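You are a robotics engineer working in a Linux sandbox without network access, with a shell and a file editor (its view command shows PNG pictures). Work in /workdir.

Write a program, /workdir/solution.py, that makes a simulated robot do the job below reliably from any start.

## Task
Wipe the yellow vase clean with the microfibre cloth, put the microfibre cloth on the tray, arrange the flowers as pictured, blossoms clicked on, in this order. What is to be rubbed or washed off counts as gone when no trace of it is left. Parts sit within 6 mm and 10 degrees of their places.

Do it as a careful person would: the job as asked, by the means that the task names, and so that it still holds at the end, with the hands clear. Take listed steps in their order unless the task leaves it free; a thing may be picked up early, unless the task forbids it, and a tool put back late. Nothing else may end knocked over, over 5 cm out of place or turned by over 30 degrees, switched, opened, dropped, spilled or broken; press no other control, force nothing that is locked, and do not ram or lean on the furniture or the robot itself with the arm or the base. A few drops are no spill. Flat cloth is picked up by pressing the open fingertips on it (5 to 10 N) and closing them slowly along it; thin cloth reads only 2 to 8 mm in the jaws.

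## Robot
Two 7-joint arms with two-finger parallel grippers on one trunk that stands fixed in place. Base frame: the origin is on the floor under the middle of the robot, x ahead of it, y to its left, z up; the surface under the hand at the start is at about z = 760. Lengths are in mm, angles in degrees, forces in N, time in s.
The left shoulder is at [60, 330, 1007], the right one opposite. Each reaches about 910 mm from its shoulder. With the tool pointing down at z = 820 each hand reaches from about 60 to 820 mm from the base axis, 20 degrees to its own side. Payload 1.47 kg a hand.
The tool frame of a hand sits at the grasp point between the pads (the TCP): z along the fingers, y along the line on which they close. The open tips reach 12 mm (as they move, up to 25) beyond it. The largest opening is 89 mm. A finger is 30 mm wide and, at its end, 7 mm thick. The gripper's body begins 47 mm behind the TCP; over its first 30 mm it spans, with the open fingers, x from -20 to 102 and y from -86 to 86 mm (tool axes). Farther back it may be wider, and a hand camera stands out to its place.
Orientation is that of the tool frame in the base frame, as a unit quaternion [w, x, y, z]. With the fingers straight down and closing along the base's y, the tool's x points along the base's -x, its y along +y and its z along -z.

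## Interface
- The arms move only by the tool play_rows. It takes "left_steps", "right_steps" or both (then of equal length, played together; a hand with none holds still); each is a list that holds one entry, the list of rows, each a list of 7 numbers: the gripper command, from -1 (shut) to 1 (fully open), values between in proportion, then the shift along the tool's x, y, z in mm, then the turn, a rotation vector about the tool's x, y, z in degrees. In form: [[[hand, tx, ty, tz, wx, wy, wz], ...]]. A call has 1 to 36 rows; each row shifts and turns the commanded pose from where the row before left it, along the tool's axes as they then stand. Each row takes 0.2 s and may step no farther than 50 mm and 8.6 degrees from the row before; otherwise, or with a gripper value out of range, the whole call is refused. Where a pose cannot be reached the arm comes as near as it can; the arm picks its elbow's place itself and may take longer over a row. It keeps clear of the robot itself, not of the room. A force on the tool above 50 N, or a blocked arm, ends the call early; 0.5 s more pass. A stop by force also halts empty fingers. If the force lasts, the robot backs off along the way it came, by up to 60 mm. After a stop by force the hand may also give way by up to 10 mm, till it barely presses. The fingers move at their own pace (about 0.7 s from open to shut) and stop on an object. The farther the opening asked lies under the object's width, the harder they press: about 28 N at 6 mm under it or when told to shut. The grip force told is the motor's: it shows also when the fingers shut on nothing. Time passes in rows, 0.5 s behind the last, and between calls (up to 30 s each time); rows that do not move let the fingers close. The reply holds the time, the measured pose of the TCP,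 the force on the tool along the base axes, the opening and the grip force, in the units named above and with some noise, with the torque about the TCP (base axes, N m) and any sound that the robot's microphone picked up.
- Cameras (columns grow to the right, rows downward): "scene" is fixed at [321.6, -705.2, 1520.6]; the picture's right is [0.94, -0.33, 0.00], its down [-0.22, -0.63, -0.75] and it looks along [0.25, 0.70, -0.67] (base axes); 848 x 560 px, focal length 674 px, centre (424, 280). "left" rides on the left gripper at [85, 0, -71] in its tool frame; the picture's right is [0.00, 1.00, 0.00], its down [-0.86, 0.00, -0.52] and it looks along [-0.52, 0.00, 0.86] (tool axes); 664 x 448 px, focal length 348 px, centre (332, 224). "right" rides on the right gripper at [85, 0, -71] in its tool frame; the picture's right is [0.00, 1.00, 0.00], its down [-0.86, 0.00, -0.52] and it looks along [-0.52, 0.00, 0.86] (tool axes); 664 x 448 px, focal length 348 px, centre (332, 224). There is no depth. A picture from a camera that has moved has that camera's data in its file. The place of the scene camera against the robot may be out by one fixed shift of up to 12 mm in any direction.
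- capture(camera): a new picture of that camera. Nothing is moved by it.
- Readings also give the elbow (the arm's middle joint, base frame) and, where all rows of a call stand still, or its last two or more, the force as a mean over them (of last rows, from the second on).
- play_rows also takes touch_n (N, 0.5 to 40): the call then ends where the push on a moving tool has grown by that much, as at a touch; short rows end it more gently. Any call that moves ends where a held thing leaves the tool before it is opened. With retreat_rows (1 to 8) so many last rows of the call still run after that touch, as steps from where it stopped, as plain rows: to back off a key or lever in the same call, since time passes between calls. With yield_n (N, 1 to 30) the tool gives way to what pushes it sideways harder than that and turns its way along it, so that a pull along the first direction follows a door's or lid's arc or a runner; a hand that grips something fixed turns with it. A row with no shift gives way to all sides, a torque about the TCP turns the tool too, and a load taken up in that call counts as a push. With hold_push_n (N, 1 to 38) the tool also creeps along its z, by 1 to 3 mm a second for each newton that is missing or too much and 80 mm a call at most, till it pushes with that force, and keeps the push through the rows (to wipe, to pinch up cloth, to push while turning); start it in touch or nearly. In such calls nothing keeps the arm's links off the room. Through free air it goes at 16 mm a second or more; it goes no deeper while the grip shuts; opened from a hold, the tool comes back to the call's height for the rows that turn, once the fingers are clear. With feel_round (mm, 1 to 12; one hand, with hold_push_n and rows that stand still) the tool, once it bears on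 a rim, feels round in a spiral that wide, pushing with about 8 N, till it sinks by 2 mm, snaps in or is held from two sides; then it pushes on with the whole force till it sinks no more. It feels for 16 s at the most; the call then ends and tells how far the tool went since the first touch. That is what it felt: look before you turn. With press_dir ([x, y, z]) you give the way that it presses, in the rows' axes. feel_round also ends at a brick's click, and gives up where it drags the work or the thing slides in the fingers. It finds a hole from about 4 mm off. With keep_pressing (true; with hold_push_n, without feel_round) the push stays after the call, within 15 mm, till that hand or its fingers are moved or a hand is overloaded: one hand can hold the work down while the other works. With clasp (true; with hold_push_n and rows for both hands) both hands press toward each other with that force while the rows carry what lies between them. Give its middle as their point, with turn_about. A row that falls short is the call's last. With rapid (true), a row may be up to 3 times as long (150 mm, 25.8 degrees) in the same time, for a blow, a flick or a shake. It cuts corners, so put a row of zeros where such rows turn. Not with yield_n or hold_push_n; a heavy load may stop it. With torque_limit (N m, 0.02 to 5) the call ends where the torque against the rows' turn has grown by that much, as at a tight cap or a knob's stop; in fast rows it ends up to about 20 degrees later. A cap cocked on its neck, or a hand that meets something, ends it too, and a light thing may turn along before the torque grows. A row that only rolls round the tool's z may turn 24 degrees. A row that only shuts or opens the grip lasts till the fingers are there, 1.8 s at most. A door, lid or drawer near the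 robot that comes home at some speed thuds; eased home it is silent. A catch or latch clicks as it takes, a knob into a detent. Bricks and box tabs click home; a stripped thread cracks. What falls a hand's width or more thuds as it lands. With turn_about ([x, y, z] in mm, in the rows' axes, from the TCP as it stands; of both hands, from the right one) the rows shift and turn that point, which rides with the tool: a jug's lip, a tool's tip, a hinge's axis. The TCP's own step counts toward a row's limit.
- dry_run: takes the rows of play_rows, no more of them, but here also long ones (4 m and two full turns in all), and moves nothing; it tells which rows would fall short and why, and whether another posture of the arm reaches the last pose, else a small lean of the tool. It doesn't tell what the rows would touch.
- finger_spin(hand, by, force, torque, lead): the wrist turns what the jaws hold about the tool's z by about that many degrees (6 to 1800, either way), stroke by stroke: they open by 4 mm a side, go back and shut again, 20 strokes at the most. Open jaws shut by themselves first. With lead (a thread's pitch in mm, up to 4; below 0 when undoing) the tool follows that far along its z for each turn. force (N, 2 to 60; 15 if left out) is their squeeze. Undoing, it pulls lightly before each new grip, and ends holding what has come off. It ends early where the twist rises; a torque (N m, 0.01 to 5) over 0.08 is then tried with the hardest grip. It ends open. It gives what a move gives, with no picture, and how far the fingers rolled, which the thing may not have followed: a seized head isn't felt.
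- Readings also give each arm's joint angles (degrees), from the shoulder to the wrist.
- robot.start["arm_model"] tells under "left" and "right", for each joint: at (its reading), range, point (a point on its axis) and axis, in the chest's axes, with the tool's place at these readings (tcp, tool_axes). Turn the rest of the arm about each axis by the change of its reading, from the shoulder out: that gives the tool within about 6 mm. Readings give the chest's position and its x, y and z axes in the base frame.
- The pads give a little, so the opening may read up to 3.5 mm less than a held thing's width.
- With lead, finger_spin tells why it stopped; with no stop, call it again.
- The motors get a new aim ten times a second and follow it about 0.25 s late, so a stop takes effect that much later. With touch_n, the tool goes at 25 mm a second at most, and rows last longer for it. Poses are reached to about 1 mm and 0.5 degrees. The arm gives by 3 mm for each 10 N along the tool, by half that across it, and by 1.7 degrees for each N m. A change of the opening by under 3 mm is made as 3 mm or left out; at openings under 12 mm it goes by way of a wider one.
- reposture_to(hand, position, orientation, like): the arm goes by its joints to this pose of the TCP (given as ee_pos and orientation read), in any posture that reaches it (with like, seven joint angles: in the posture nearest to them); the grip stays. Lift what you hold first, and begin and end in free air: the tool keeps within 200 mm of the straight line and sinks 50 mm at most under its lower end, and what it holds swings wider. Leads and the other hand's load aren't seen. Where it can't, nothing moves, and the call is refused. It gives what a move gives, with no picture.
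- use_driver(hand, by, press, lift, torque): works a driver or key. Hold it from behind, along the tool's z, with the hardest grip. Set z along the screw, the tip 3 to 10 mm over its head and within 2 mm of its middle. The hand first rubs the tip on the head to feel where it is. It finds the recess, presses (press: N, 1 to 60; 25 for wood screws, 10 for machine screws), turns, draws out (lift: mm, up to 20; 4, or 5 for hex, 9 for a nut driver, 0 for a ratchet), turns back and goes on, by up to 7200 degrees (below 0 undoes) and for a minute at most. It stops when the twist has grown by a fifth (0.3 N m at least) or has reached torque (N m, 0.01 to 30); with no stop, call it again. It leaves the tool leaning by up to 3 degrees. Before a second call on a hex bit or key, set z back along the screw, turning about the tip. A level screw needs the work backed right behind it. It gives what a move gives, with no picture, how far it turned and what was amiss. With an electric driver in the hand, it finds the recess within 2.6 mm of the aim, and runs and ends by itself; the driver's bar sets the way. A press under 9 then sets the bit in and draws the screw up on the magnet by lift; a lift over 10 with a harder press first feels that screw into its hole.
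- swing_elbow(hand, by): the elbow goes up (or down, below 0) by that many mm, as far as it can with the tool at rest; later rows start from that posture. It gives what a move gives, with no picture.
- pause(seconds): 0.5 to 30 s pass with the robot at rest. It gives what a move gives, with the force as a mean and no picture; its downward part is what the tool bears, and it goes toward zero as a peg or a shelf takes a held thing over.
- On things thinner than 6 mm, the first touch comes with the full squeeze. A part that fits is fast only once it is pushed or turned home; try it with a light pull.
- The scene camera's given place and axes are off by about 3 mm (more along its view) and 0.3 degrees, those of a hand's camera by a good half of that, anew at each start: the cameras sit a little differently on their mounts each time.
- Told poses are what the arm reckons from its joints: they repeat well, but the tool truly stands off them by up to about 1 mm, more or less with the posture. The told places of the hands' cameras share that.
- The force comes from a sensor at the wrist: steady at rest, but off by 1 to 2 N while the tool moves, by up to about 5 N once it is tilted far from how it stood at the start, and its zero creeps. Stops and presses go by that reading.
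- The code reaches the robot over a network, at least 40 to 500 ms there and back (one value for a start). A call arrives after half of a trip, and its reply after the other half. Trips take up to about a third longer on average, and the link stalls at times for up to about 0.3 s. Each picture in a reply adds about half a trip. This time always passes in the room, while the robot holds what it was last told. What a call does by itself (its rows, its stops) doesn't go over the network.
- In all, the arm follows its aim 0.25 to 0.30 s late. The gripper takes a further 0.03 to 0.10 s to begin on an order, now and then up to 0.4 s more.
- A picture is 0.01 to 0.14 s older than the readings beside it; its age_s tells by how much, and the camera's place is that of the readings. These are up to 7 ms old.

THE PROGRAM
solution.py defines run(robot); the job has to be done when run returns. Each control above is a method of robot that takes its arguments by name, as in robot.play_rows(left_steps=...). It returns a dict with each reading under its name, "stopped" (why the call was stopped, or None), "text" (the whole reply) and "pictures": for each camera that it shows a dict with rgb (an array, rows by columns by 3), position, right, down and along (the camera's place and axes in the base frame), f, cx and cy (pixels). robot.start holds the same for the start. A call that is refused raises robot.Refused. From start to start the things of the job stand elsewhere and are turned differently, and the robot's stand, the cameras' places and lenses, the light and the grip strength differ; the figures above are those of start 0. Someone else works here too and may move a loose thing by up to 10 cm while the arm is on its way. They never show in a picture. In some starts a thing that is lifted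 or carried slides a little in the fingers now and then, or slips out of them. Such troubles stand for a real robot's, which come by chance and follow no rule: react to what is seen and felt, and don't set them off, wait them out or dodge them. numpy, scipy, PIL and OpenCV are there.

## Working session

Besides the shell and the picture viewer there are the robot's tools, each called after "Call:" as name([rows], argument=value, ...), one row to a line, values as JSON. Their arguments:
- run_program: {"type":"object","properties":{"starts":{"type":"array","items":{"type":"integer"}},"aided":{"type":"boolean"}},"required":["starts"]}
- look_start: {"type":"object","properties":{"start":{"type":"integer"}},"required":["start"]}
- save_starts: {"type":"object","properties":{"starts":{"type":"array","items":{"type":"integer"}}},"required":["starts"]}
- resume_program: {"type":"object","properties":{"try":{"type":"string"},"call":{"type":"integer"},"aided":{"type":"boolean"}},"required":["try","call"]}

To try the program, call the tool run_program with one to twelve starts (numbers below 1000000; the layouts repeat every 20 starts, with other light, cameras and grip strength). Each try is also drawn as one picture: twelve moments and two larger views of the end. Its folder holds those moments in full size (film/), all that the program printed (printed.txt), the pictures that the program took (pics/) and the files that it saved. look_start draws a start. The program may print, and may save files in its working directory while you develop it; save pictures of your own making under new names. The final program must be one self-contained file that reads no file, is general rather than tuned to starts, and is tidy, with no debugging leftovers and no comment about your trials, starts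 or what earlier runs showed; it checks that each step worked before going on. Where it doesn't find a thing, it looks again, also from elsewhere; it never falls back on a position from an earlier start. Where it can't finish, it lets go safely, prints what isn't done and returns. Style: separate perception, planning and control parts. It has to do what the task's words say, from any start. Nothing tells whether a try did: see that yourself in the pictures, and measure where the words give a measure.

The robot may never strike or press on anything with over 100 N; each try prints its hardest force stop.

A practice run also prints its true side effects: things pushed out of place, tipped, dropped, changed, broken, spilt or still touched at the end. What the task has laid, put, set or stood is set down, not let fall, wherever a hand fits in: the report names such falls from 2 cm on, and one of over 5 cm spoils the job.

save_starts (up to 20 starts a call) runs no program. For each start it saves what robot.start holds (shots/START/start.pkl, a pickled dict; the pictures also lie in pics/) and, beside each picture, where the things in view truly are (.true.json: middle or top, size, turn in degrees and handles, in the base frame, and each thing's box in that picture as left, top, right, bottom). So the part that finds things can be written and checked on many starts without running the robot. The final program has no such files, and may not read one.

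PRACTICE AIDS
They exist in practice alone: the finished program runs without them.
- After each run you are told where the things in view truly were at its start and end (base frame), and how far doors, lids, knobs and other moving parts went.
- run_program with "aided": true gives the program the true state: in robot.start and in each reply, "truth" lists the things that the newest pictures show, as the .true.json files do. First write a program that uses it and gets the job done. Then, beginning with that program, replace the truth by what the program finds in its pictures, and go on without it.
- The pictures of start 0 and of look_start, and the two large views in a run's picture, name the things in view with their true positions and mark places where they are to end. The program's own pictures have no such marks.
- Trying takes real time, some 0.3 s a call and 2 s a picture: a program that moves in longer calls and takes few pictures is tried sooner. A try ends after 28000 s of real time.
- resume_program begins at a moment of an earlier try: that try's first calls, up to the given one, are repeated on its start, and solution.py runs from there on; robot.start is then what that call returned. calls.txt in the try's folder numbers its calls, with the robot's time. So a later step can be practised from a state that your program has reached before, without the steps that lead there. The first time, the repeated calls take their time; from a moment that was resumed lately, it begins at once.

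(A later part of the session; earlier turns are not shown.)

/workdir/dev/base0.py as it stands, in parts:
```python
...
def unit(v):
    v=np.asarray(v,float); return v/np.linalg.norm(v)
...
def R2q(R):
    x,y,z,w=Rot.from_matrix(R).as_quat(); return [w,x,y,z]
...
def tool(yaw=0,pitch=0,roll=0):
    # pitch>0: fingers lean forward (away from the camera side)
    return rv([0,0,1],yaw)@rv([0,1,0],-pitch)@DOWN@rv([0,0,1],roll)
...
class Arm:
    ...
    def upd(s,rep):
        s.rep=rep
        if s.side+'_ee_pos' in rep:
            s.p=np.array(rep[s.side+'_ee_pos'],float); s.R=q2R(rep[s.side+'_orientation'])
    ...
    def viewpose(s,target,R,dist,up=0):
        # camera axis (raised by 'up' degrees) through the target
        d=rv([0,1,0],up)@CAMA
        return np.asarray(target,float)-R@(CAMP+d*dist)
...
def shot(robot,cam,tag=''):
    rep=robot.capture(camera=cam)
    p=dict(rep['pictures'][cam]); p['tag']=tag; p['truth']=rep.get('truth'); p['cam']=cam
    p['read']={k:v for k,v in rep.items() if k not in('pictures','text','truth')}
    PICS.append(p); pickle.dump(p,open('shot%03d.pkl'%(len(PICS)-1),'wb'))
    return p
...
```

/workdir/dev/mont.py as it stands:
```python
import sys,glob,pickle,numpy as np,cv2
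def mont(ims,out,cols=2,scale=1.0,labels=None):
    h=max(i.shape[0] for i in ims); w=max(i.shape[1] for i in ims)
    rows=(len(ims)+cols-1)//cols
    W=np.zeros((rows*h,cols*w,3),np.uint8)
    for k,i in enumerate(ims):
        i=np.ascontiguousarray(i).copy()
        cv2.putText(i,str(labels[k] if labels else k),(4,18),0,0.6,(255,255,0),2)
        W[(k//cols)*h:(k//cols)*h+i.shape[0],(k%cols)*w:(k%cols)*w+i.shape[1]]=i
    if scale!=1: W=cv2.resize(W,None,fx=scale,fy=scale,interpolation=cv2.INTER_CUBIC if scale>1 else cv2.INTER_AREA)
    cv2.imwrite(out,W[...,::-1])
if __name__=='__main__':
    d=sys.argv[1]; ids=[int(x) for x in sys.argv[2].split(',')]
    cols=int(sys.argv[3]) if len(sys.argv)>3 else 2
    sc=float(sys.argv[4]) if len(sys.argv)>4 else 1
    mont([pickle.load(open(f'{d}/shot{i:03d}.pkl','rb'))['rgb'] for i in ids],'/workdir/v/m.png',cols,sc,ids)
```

View /workdir/v/m.png

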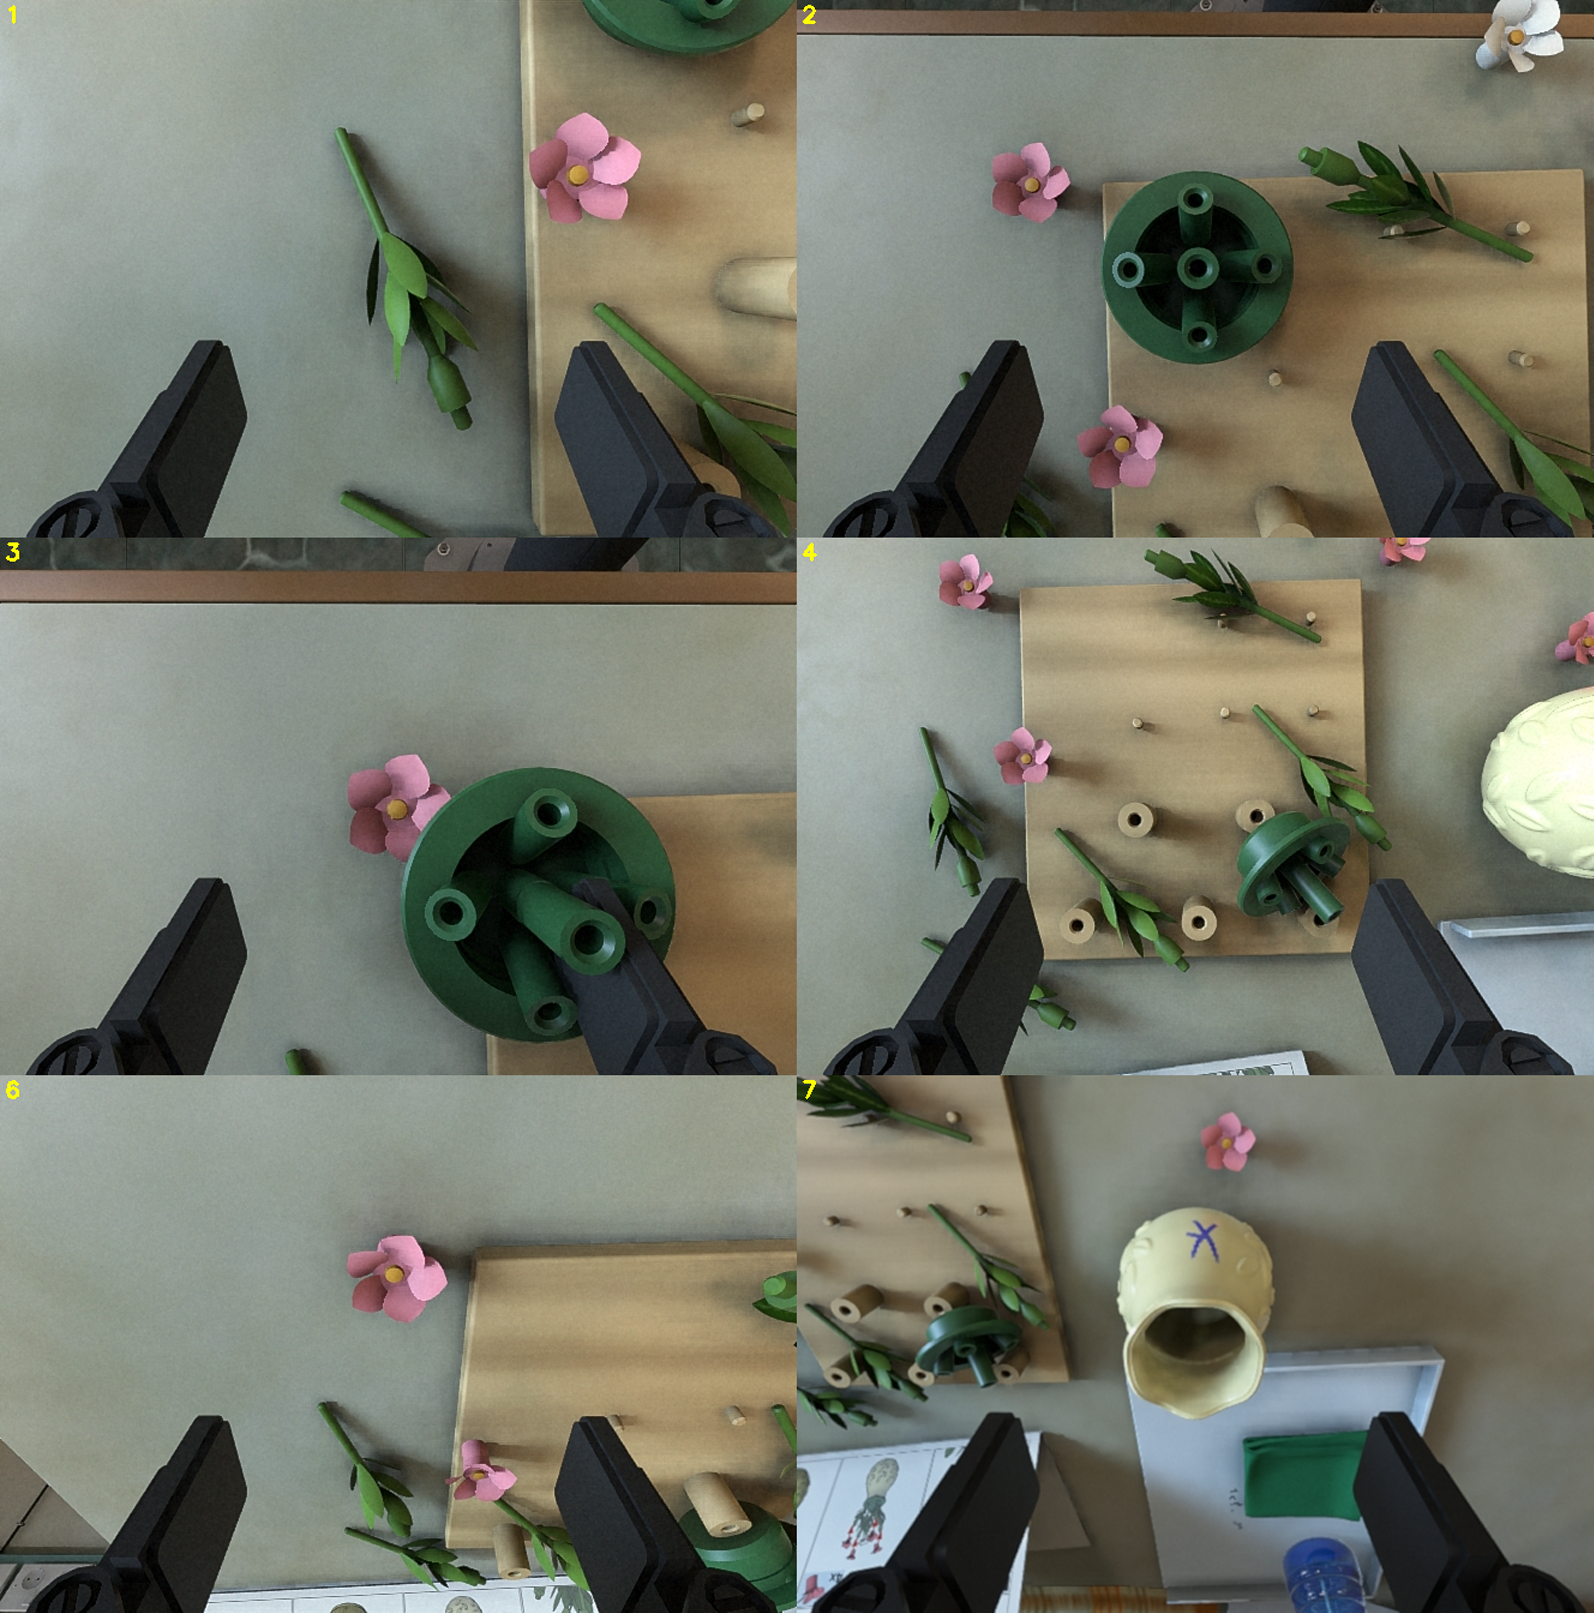

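```bash
cd /workdir/dev && cat > kin0.py <<'EOF'
class Kin:
    def __init__(s,start,side):
        m=start['arm_model'][side]; s.side=side
        o=np.array(start['chest position'],float)
        s.at=np.array(m['at'],float); s.lim=np.array(m['range'],float)
        s.pt=np.array(m['point'],float)+o; s.ax=np.array([unit(a) for a in m['axis']])
        s.p0=np.array(m['tcp'],float)+o; s.R0=Rot.from_matrix(np.array(m['tool_axes'],float).T).as_matrix()
        s.K=np.array([np.cross(np.eye(3),a) for a in s.ax]); s.K2=s.K@s.K
    def fk(s,Q):
        Q=np.atleast_2d(Q); n=len(Q); d=np.radians(Q-s.at)
        R=np.tile(np.eye(3),(n,1,1)); t=np.zeros((n,3)); P=np.zeros((n,7,3)); A=np.zeros((n,7,3))
        for i in range(7):
            P[:,i]=R@s.pt[i]+t; A[:,i]=R@s.ax[i]
            R=R@(np.eye(3)+np.sin(d[:,i])[:,None,None]*s.K[i]+(1-np.cos(d[:,i]))[:,None,None]*s.K2[i])
            t=P[:,i]-R@s.pt[i]
        return R@s.p0+t,R@s.R0,P,A
    def ik(s,p,R,Q,iters=40,pull=0.0):
        Q=np.array(np.atleast_2d(Q),float)
        for it in range(iters):
            pc,Rc,P,A=s.fk(Q)
            e=np.concatenate([(p-pc)/300,Rot.from_matrix(R@Rc.transpose(0,2,1)).as_rotvec()],1)
            J=np.concatenate([np.cross(A,pc[:,None]-P)/300,A],2).transpose(0,2,1)
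            Ji=J.transpose(0,2,1)@np.linalg.inv(J@J.transpose(0,2,1)+1e-3*np.eye(6))
            z=np.zeros_like(Q)
            if pull and it<iters-6: z[:,2]=-pull*np.radians(Q[:,2]); z[:,4]=-0.3*pull*np.radians(Q[:,4])
            dq=np.degrees((Ji@(e-(J@z[...,None])[...,0])[...,None])[...,0]+z)
            dq*=np.minimum(1,25/np.maximum(1e-9,abs(dq).max(1)))[:,None]
            Q=np.clip(Q+dq,s.lim[:,0]+2,s.lim[:,1]-2)
        pc,Rc,_,_=s.fk(Q)
        err=np.linalg.norm(p-pc,axis=1)+300*Rot.from_matrix(R@Rc.transpose(0,2,1)).magnitude()
        return Q,err
    def solve(s,p,R):
        w=p-200*R[:,2]-s.pt[0]; az=np.degrees(np.arctan2(w[1],w[0]))*s.ax[0][2]
        Q=np.array([[az,10,0,100,0,70,j] for j in(-120,0,120)])
        Q,e=s.ik(p,R,Q,pull=0.3)
        i=np.argmin(e+0.002*abs(Q[:,4])+0.001*abs(Q[:,6])); return Q[i],e[i]
def jump(arm,p,R):
    k=Kin(arm.r.start0 if hasattr(arm.r,'start0') else START[0],arm.side); p=np.asarray(p,float)
    q,e=k.solve(p,R); t=time.time()
    try:
        rep=arm.r.reposture_to(hand=arm.side,position=[float(x) for x in p],orientation=[float(x) for x in R2q(R)],like=[float(x) for x in q])
    except arm.r.Refused as ex:
        print('REFUSED',p,q,e,ex); return None
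    arm.upd(rep); print(arm.side,'jump',p.round(1),'err %.1f'%np.linalg.norm(arm.p-p),'like',q.round(),'e %.1f'%e,'got',rep[arm.side+'_joint angles'],'t',rep['time_s'],'real %.1f'%(time.time()-t),rep['stopped'])
    return rep
START=[None]
def lookR(d,up=(0,0,1),flip=False):
    # tool orientation whose camera looks along d; camera on the upper side of the tool unless flip
    d=unit(d); right=unit(np.cross(d,up))*(-1 if flip else 1); down=np.cross(d,right)
    C=np.array([[0,1,0],[-0.8552,0,-0.5183],[-0.5183,0,0.8552]]).T
    return Rot.from_matrix(np.array([right,down,d]).T@C.T).as_matrix()
def dirv(az,el): 
    a,e=math.radians(az),math.radians(el); return np.array([math.cos(a)*math.cos(e),math.sin(a)*math.cos(e),math.sin(e)])
EOF
cat > t1.py <<'EOF'
exec(open('base0.py').read()); exec(open('kin0.py').read())
st=pickle.load(open('../shots/0/start.pkl','rb'))
k=Kin(st,'right')
import glob
for f in sorted(glob.glob('../runs/002_start0/shot*.pkl')):
    p=pickle.load(open(f,'rb')); print({a:b for a,b in p.items() if a not in('rgb','truth')}); break
for q,p in [([0.5, 47.0, 4.9, 54.5, -1.2, 109.6, -175.2],[597.3,-294,926.4]),([9.1, -27.0, 13.1, 147.5, 2.8, 49.8, -160.3],[400,-200,950]),([13.9, 63.7, 9.8, 24.0, 1.6, 121.9, -159.1],[595.3,-136,935.4])]:
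    print(k.fk(q)[0].round(1),p)
print(k.fk(np.zeros(7)))
kl=Kin(st,'left');print(kl.fk(np.zeros(7)))
t=time.time(); print(k.solve(np.array([500,0,1000.]),tool(0,0,180)),time.time()-t)
EOF
python3 t1.py
```

```text
{'position': array([ 561.6, -292.7, 1030.6]), 'right': array([-0.0034,  1.    , -0.0016]), 'down': array([1.    , 0.0034, 0.0041]), 'along': array([ 0.0042, -0.0015, -1.    ]), 'f': 347.9, 'cx': 332.0, 'cy': 224.0, 'age_s': 0.029, 'tag': '', 'cam': 'right', 'read': {'stopped': None, 'taken': ''}}
[[ 597.7 -294.2  926.5]] [597.3, -294, 926.4]
[[ 400.1 -199.6  950.3]] [400, -200, 950]
[[ 595.2 -134.   934.4]] [595.3, -136, 935.4]
(array([[ -40.90415631, -330.08183409, 1889.46392345]]), array([[[-9.99999986e-01,  4.05081394e-05,  1.62210700e-04],
        [-4.05184074e-05, -9.99999997e-01, -6.32976040e-05],
        [ 1.62208136e-04, -6.33041756e-05,  9.99999985e-01]]]), array([[[  60.        , -330.        , 1007.1       ],
        [  60.        , -330.        , 1007.1       ],
        [  60.00603466, -329.96520023, 1300.15243345],
        [ 112.46936537, -330.00354212, 1300.06605738],
        [  34.93559839, -330.0098095 , 1642.65246245],
        [  34.93559839, -330.0098095 , 1642.65246245],
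        [ -40.96331257, -330.02259923, 1739.66388008]]]), array([[[ 0.00000000e+00,  0.00000000e+00,  1.00000000e+00],
        [-1.44208594e-05,  1.00000000e+00,  0.00000000e+00],
        [ 1.13711740e-04, -1.91580999e-05,  9.99999993e-01],
        [ 3.12730359e-06,  1.00000000e+00,  1.87977512e-05],
        [ 1.46015575e-04, -1.89482071e-05,  9.99999989e-01],
        [-3.64486236e-06,  9.99999998e-01,  6.61080824e-05],
        [ 1.62910673e-04, -6.26675768e-05,  9.99999985e-01]]]))
(array([[ -40.8414821 ,  329.88470403, 1889.432834  ]]), array([[[-9.99999998e-01, -5.83562136e-05, -1.04130357e-05],
        [ 5.83559564e-05, -9.99999998e-01,  2.46941786e-05],
        [-1.04144767e-05,  2.46935709e-05,  1.00000000e+00]]]), array([[[  60.        ,  330.        , 1007.1       ],
        [  60.        ,  330.        , 1007.1       ],
        [  59.98441177,  329.96619902, 1300.09108965],
        [ 112.57081549,  329.97807083, 1300.09273515],
        [  35.08774149,  329.9949831 , 1642.59284165],
        [  35.08774149,  329.9949831 , 1642.59284165],
        [ -40.89454606,  329.95648605, 1739.63252681]]]), array([[[ 0.00000000e+00,  0.00000000e+00, -1.00000000e+00],
        [-3.38582208e-05,  9.99999999e-01,  0.00000000e+00],
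        [-2.11887077e-05, -2.60014756e-05, -9.99999999e-01],
        [-5.28999011e-05,  9.99999998e-01,  3.15008408e-05],
        [-6.02402425e-06,  9.03041608e-06, -1.00000000e+00],
        [ 2.59836757e-05,  1.00000000e+00, -9.86930756e-06],
        [ 1.21380505e-05, -2.43492803e-05, -1.00000000e+00]]]))
(array([ 3.68802875e+01,  1.45192193e+01, -7.88917952e-03,  9.32564572e+01,
        1.57743755e-03,  7.22149999e+01,  3.68669398e+01]), np.float64(3.2363205041729705e-13)) 0.010024785995483398
```

```bash
cd /workdir/dev && cat > e2.py <<'EOF'
def view(arm,tgt,az,el,d,tag,lift=0):
    R=lookR(dirv(az,-el),up=dirv(az,90-el),flip=True)
    p=arm.viewpose(tgt,R,d,8)
    if jump(arm,p,R) is not None: shot(arm.r,arm.side,tag)
def run(robot):
    START[0]=robot.start
    r=Arm(robot,'right'); l=Arm(robot,'left')
    jump(l,[250,450,1100],tool(0))
    for az,el,d in [(90,88,160),(90,60,150),(135,55,150),(45,55,150),(70,35,160)]:
        view(r,(447,-289,773),az,el,d,'sprig')
    jump(r,[330,-260,950],tool(60))
    for az,el,d in [(90,88,150),(90,60,150),(45,55,150),(135,55,150),(90,25,170),(60,15,190)]:
        view(r,(290,-218,800),az,el,d,'holder')
    jump(r,[300,-200,950],tool(60))
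    for az,el,d in [(60,88,140),(90,60,140),(45,40,130)]:
        view(r,(268,-76,775),az,el,d,'blossom')
    jump(r,[400,-200,1000],tool(60))
    for az,el,d in [(60,10,150),(20,10,150),(100,10,150)]:
        view(r,(528,-89,845),az,el,d,'upright')
    jump(r,[300,-200,1050],tool(60))
    for az,el,d in [(-60,85,260),(-60,45,240),(-20,30,240),(-90,10,230)]:
        view(l,(433,135,850),az,el,d,'vase')
    jump(l,[400,300,1100],tool(-60))
    for az,el,d in [(-30,70,260),(-60,45,260)]:
        view(l,(660,216,775),az,el,d,'cloth')
EOF
cat base0.py kin0.py e2.py > ../solution.py
```

```text
(no output)
```

Call:
run_program(starts=[16], aided=true)

```text
start 16: the program crashed; ended at 0 s after 0 calls; force stops 0; side effects: none; picture: runs/003_start16/film.png
truly, at the start (base frame, mm): microfibre cloth middle [660.0, 216.0, 775.0], its own corners [[600.0, 276.0, 768.0], [598.0, 266.0, 774.0], [590.0, 264.0, 780.0], [606.0, 277.0, 785.0]], 27% lying open; yellow vase middle [433.0, 135.0, 832.0], turned -83.0 degrees; tray top [697.0, 184.0, 765.0], turned -87.0 degrees; stem holder middle [290.0, -218.0, 788.0], turned 73.0 degrees; sprig middle [528.0, -19.0, 831.0], turned -90.0 degrees; sprig middle [528.0, -89.0, 831.0], turned -90.0 degrees; sprig middle [595.0, -89.0, 773.0], turned -142.0 degrees; sprig middle [477.0, -36.0, 785.0], turned 89.0 degrees; sprig middle [447.0, -289.0, 773.0], turned 26.0 degrees; white blossom middle [461.0, -179.0, 783.0], turned 77.0 degrees; pink blossom middle [406.0, 39.0, 771.0], turned -73.0 degrees; pink blossom middle [286.0, 15.0, 771.0], turned -65.0 degrees; pink blossom middle [331.0, 78.0, 771.0], turned -105.0 degrees; pink blossom middle [268.0, -76.0, 771.0], turned 3.0 degrees;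 flower stand middle [440.0, -90.0, 780.0], turned -90.0 degrees; spray head middle [807.0, 251.0, 890.0], turned -175.0 degrees
truly, at the end (base frame, mm): microfibre cloth middle [660.0, 216.0, 775.0], its own corners [[600.0, 276.0, 768.0], [598.0, 266.0, 774.0], [590.0, 264.0, 780.0], [606.0, 277.0, 785.0]], 27% lying open; yellow vase middle [433.0, 135.0, 832.0], turned -83.0 degrees; tray top [697.0, 184.0, 765.0], turned -87.0 degrees; stem holder middle [290.0, -218.0, 788.0], turned 73.0 degrees; sprig middle [528.0, -19.0, 831.0], turned -90.0 degrees; sprig middle [528.0, -89.0, 831.0], turned -90.0 degrees; sprig middle [595.0, -89.0, 773.0], turned -142.0 degrees; sprig middle [477.0, -36.0, 785.0], turned 89.0 degrees; sprig middle [447.0, -289.0, 773.0], turned 26.0 degrees; white blossom middle [461.0, -179.0, 783.0], turned 77.0 degrees; pink blossom middle [406.0, 39.0, 771.0], turned -73.0 degrees; pink blossom middle [286.0, 15.0, 771.0], turned -65.0 degrees; pink blossom middle [331.0, 78.0, 771.0], turned -105.0 degrees; pink blossom middle [268.0, -76.0, 771.0], turned 3.0 degrees; flower stand middle [440.0, -90.0, 780.0], turned -90.0 degrees; spray head middle [807.0, 251.0, 890.0], turned -175.0 degrees
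Traceback (most recent call last):
  File "solution.py", line 126, in run
    jump(l,[250,450,1100],tool(0))
    ~~~~^^^^^^^^^^^^^^^^^^^^^^^^^^
  File "solution.py", line 103, in jump
    k=Kin(arm.r.start0 if hasattr(arm.r,'start0') else START[0],arm.side); p=np.asarray(p,float)
  File "solution.py", line 68, in __init__
    m=start['arm_model'][side]; s.side=side
      ~~~~~^^^^^^^^^^^^^
TypeError: 'function' object is not subscriptable
```

```bash
cd /workdir/dev && sed -i "s/arm.r.start0 if hasattr(arm.r,'start0') else START\[0\]/START[0]/" kin0.py && cat base0.py kin0.py e2.py > ../solution.py
```

```text
(no output)
```

Call:
run_program(starts=[16], aided=true)

```text
start 16: the program ran to its end; ended at 90 s after 50 calls; force stops 0; side effects: none; picture: runs/004_start16/film.png
truly, at the start (base frame, mm): microfibre cloth middle [660.0, 216.0, 775.0], its own corners [[600.0, 276.0, 768.0], [598.0, 266.0, 774.0], [590.0, 264.0, 780.0], [606.0, 277.0, 785.0]], 27% lying open; yellow vase middle [433.0, 135.0, 832.0], turned -83.0 degrees; tray top [697.0, 184.0, 765.0], turned -87.0 degrees; stem holder middle [290.0, -218.0, 788.0], turned 73.0 degrees; sprig middle [528.0, -19.0, 831.0], turned -90.0 degrees; sprig middle [528.0, -89.0, 831.0], turned -90.0 degrees; sprig middle [595.0, -89.0, 773.0], turned -142.0 degrees; sprig middle [477.0, -36.0, 785.0], turned 89.0 degrees; sprig middle [447.0, -289.0, 773.0], turned 26.0 degrees; white blossom middle [461.0, -179.0, 783.0], turned 77.0 degrees; pink blossom middle [406.0, 39.0, 771.0], turned -73.0 degrees; pink blossom middle [286.0, 15.0, 771.0], turned -65.0 degrees; pink blossom middle [331.0, 78.0, 771.0], turned -105.0 degrees; pink blossom middle [268.0, -76.0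, 771.0], turned 3.0 degrees; flower stand middle [440.0, -90.0, 780.0], turned -90.0 degrees; spray head middle [807.0, 251.0, 890.0], turned -175.0 degrees
truly, at the end (base frame, mm): microfibre cloth middle [660.0, 216.0, 775.0], its own corners [[600.0, 276.0, 768.0], [598.0, 266.0, 774.0], [590.0, 264.0, 780.0], [606.0, 277.0, 785.0]], 27% lying open; yellow vase middle [433.0, 135.0, 832.0], turned -83.0 degrees; tray top [697.0, 184.0, 765.0], turned -87.0 degrees; stem holder middle [290.0, -218.0, 788.0], turned 73.0 degrees; sprig middle [528.0, -19.0, 831.0], turned -90.0 degrees; sprig middle [528.0, -89.0, 831.0], turned -90.0 degrees; sprig middle [595.0, -89.0, 773.0], turned -142.0 degrees; sprig middle [477.0, -36.0, 785.0], turned 89.0 degrees; sprig middle [447.0, -289.0, 773.0], turned 26.0 degrees; white blossom middle [461.0, -179.0, 783.0], turned 77.0 degrees; pink blossom middle [406.0, 39.0, 771.0], turned -73.0 degrees; pink blossom middle [286.0, 15.0, 771.0], turned -65.0 degrees; pink blossom middle [331.0, 78.0, 771.0], turned -105.0 degrees; pink blossom middle [268.0, -76.0, 771.0], turned 3.0 degrees; spray head middle [807.0, 251.0, 890.0], turned -175.0 degrees; tray middle [697.0, 184.0, 772.0], turned -87.0 degrees
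  66. 148.] e 0.0 got [29.5, -39.7, -0.9, 153.8, -0.7, 66.0, 149.0] t 36.2 real 4.1 None
right jump [295.1 -29.1 810.8] err 0.6 like [ 57.  20.  -4. 118.  -2.  71. 173.] e 8.8 got [56.5, 19.6, -2.9, 118.3, -2.3, 71.1, 175.0] t 38.2 real 2.8 None
right jump [268. -45. 832.] err 0.7 like [ 54.  -8.   0. 151.  -1.  39. 145.] e 0.0 got [54.7, -8.2, -0.4, 150.6, -1.7, 38.6, 145.5] t 39.9 real 1.3 None
right jump [279.6 -64.4 831.8] err 0.4 like [  48.  -18.    2.  169.   -6.   11. -169.] e 0.0 got [50.6, -18.4, -1.2, 168.9, -9.4, 10.9, -166.7] t 47.1 real 7.4 None
right jump [ 400. -200. 1000.] err 0.5 like [ 21. -22.  -0. 133.   0.  69. 141.] e 0.0 got [19.8, -21.8, 0.9, 133.0, 0.4, 68.7, 140.5] t 54.1 real 8.8 None
right jump [ 511.4 -117.8  908.5] err 0.5 like [ 19.  -2.  -0. 140.  88.  30.  62.] e 0.0 got [20.5, -1.7, -2.0, 140.0, 87.5, 29.9, 62.5] t 56.7 real 4.1 None
right jump [ 496.8 -100.4  908.5] err 0.4 like [ 40.   2.  -0. 155.  33. -27. 163.] e 0.0 got [26.1, 1.8, 13.0, 154.6, 32.7, -27.6, 162.9] t 59.7 real 3.5 None
REFUSED [ 533.77257668 -121.73790919  908.50600612] [  2.20457729  16.59746305   3.7658171  114.91071628  53.77333403
  66.13295985  54.89199241] 2.269932596811373e-13 it found no way there; nothing moved
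right jump [ 300. -200. 1050.] err 0.9 like [ 28. -41.   0. 138.   0.  83. 148.] e 0.0 got [28.5, -41.2, -0.1, 138.3, 0.0, 82.8, 148.3] t 63.0 real 3.0 None
left jump [ 462.2   84.3 1008.4] err 1.7 like [ 38.  20.  -1.  84. -10. 101. 157.] e 0.0 got [37.3, 19.9, -0.6, 83.3, -9.9, 101.1, 156.8] t 66.1 real 4.0 None
left jump [410.5 173.9 993. ] err 0.5 like [ 21. -26.  -2. 141.  10.  55. 135.] e 0.0 got [21.8, -25.8, -2.1, 140.6, 9.7, 55.0, 135.2] t 69.1 real 3.6 None
left jump [357.4 162.5 976.5] err 0.6 like [  30.  -48.    2.  165.   -7.   35. -164.] e 0.0 got [31.4, -48.2, 0.3, 164.8, -9.1, 35.4, -162.4] t 75.9 real 8.6 None
left jump [433.  244.3 938.2] err 0.3 like [-11.  -8.  -1. 139.  51.  72.  51.] e 0.0 got [-7.3, -7.8, -4.9, 139.1, 50.5, 71.2, 51.0] t 81.1 real 7.3 None
left jump [ 400.  300. 1100.] err 0.6 like [  5. -26.  -0. 120.   0.  86. 125.] e 0.0 got [3.6, -26.2, 1.2, 120.2, 0.5, 85.9, 124.6] t 83.6 real 2.8 None
left jump [673.4 208.2 943.1] err 0.9 like [ 13.  46.  -1.  53.  -3.  92. 163.] e 0.0 got [13.5, 45.2, -2.2, 53.8, -1.8, 91.6, 162.0] t 86.6 real 5.0 None
left jump [631.5 265.4 933.9] err 0.4 like [  1.  16.   1. 104.  14.  53. 115.] e 0.0 got [0.7, 16.6, 2.2, 103.9, 13.5, 53.0, 115.5] t 89.5 real 3.7 None
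```

```bash
cd /workdir; cut -c1-220 runs/004_start16/printed.txt
```

```text
left jump [ 250.  450. 1100.] err 0.5 like [-33. -49.   0. 134.   0.  95. 148.] e 0.0 got [-34.9, -49.0, 1.4, 133.8, 1.1, 95.0, 146.1] t 6.5 real 8.7 None
right jump [ 447.  -232.7  828.7] err 0.3 like [ 28.   9.  -2. 131. -31.  57. 138.] e 0.0 got [26.8, 9.4, -0.1, 131.3, -31.2, 57.7, 137.8] t 12.8 real 7.0 None
right jump [ 447.  -261.7  839.3] err 0.6 like [ 10.  -2.   0. 143.  -2.  40. 102.] e 0.0 got [15.8, -2.3, -5.4, 142.9, -2.2, 39.8, 102.3] t 14.5 real 1.8 None
right jump [ 431.9 -273.9  841.4] err 0.4 like [  7.  -4.  -0. 144.   4.  42.  49.] e 0.0 got [15.7, -4.2, -8.4, 144.0, 3.5, 42.7, 49.7] t 16.6 real 1.8 None
right jump [ 462.1 -273.9  841.4] err 0.2 like [  7.  -2.  -0. 143.   4.  36. 139.] e 0.0 got [11.7, -2.0, -4.5, 143.2, 3.4, 35.9, 139.3] t 19.4 real 2.2 None
right jump [ 443.4 -299.   851.4] err 0.5 like [ -2.  -8.  -2. 149.  38.  38.  75.] e 0.0 got [1.5, -7.7, -5.6, 149.0, 37.1, 38.0, 76.4] t 21.7 real 2.4 None
right jump [ 330. -260.  950.] err 0.8 like [ 15. -38.   0. 153.   0.  65. 135.] e 0.0 got [12.9, -38.7, 1.5, 153.3, 1.0, 65.2, 133.7] t 23.9 real 1.9 None
right jump [ 290.  -162.8  845.7] err 0.4 like [ 49.  -6.   1. 146. -20.  65. 152.] e 0.0 got [46.3, -6.5, 3.5, 145.9, -20.1, 65.0, 152.0] t 25.5 real 1.5 None
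right jump [ 290.  -190.7  866.3] err 0.4 like [ 32. -32.   0. 164.  -1.  49. 123.] e 0.0 got [30.5, -32.2, 1.4, 163.7, -0.2, 49.2, 121.6] t 27.2 real 2.0 None
right jump [ 305.1 -202.9  868.4] err 0.5 like [ 27. -35.  -0. 166.   1.  45. 161.] e 0.0 got [24.3, -34.5, 2.6, 165.8, 3.6, 45.3, 159.3] t 28.9 real 2.2 None
right jump [ 274.9 -202.9  868.4] err 0.6 like [ 29. -38.  -1. 166.   4.  52.  71.] e 0.0 got [28.5, -37.4, -0.9, 166.5, 4.2, 52.2, 70.0] t 31.7 real 2.2 None
right jump [ 290.  -250.4  880.8] err 0.5 like [ -2. -40.  -7. 170.  34.  60.  63.] e 0.0 got [-3.0, -40.2, -6.1, 169.8, 34.9, 60.1, 62.3] t 33.4 real 2.5 None
REFUSED [ 257.79913711 -273.77353057  881.79090523] [-35.64382661 -86.21689853  -4.04016689 179.          39.81405428
  83.68294291  77.21437928] 140.82256340927978 it found no way there; nothing moved
right jump [ 300. -200.  950.] err 0.4 like [ 28. -40.   0. 154.   0.  66. 148.] e 0.0 got [29.5, -39.7, -0.9, 153.8, -0.7, 66.0, 149.0] t 36.2 real 4.1 None
right jump [295.1 -29.1 810.8] err 0.6 like [ 57.  20.  -4. 118.  -2.  71. 173.] e 8.8 got [56.5, 19.6, -2.9, 118.3, -2.3, 71.1, 175.0] t 38.2 real 2.8 None
right jump [268. -45. 832.] err 0.7 like [ 54.  -8.   0. 151.  -1.  39. 145.] e 0.0 got [54.7, -8.2, -0.4, 150.6, -1.7, 38.6, 145.5] t 39.9 real 1.3 None
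right jump [279.6 -64.4 831.8] err 0.4 like [  48.  -18.    2.  169.   -6.   11. -169.] e 0.0 got [50.6, -18.4, -1.2, 168.9, -9.4, 10.9, -166.7] t 47.1 real 7.4 None
right jump [ 400. -200. 1000.] err 0.5 like [ 21. -22.  -0. 133.   0.  69. 141.] e 0.0 got [19.8, -21.8, 0.9, 133.0, 0.4, 68.7, 140.5] t 54.1 real 8.8 None
right jump [ 511.4 -117.8  908.5] err 0.5 like [ 19.  -2.  -0. 140.  88.  30.  62.] e 0.0 got [20.5, -1.7, -2.0, 140.0, 87.5, 29.9, 62.5] t 56.7 real 4.1 None
right jump [ 496.8 -100.4  908.5] err 0.4 like [ 40.   2.  -0. 155.  33. -27. 163.] e 0.0 got [26.1, 1.8, 13.0, 154.6, 32.7, -27.6, 162.9] t 59.7 real 3.5 None
REFUSED [ 533.77257668 -121.73790919  908.50600612] [  2.20457729  16.59746305   3.7658171  114.91071628  53.77333403
  66.13295985  54.89199241] 2.269932596811373e-13 it found no way there; nothing moved
right jump [ 300. -200. 1050.] err 0.9 like [ 28. -41.   0. 138.   0.  83. 148.] e 0.0 got [28.5, -41.2, -0.1, 138.3, 0.0, 82.8, 148.3] t 63.0 real 3.0 None
left jump [ 462.2   84.3 1008.4] err 1.7 like [ 38.  20.  -1.  84. -10. 101. 157.] e 0.0 got [37.3, 19.9, -0.6, 83.3, -9.9, 101.1, 156.8] t 66.1 real 4.0 None
left jump [410.5 173.9 993. ] err 0.5 like [ 21. -26.  -2. 141.  10.  55. 135.] e 0.0 got [21.8, -25.8, -2.1, 140.6, 9.7, 55.0, 135.2] t 69.1 real 3.6 None
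left jump [357.4 162.5 976.5] err 0.6 like [  30.  -48.    2.  165.   -7.   35. -164.] e 0.0 got [31.4, -48.2, 0.3, 164.8, -9.1, 35.4, -162.4] t 75.9 real 8.6 None
left jump [433.  244.3 938.2] err 0.3 like [-11.  -8.  -1. 139.  51.  72.  51.] e 0.0 got [-7.3, -7.8, -4.9, 139.1, 50.5, 71.2, 51.0] t 81.1 real 7.3 None
left jump [ 400.  300. 1100.] err 0.6 like [  5. -26.  -0. 120.   0.  86. 125.] e 0.0 got [3.6, -26.2, 1.2, 120.2, 0.5, 85.9, 124.6] t 83.6 real 2.8 None
left jump [673.4 208.2 943.1] err 0.9 like [ 13.  46.  -1.  53.  -3.  92. 163.] e 0.0 got [13.5, 45.2, -2.2, 53.8, -1.8, 91.6, 162.0] t 86.6 real 5.0 None
left jump [631.5 265.4 933.9] err 0.4 like [  1.  16.   1. 104.  14.  53. 115.] e 0.0 got [0.7, 16.6, 2.2, 103.9, 13.5, 53.0, 115.5] t 89.5 real 3.7 None
```

```bash
cd /workdir; python3 dev/mont.py runs/004_start16 0,2,4,5,7,9,10,12,13,14,15,16 3 1.0; cp v/m.png v/m1.png;  python3 dev/mont.py runs/004_start16 17,18,19,20 2 1.0
```

```text
(no output)
```

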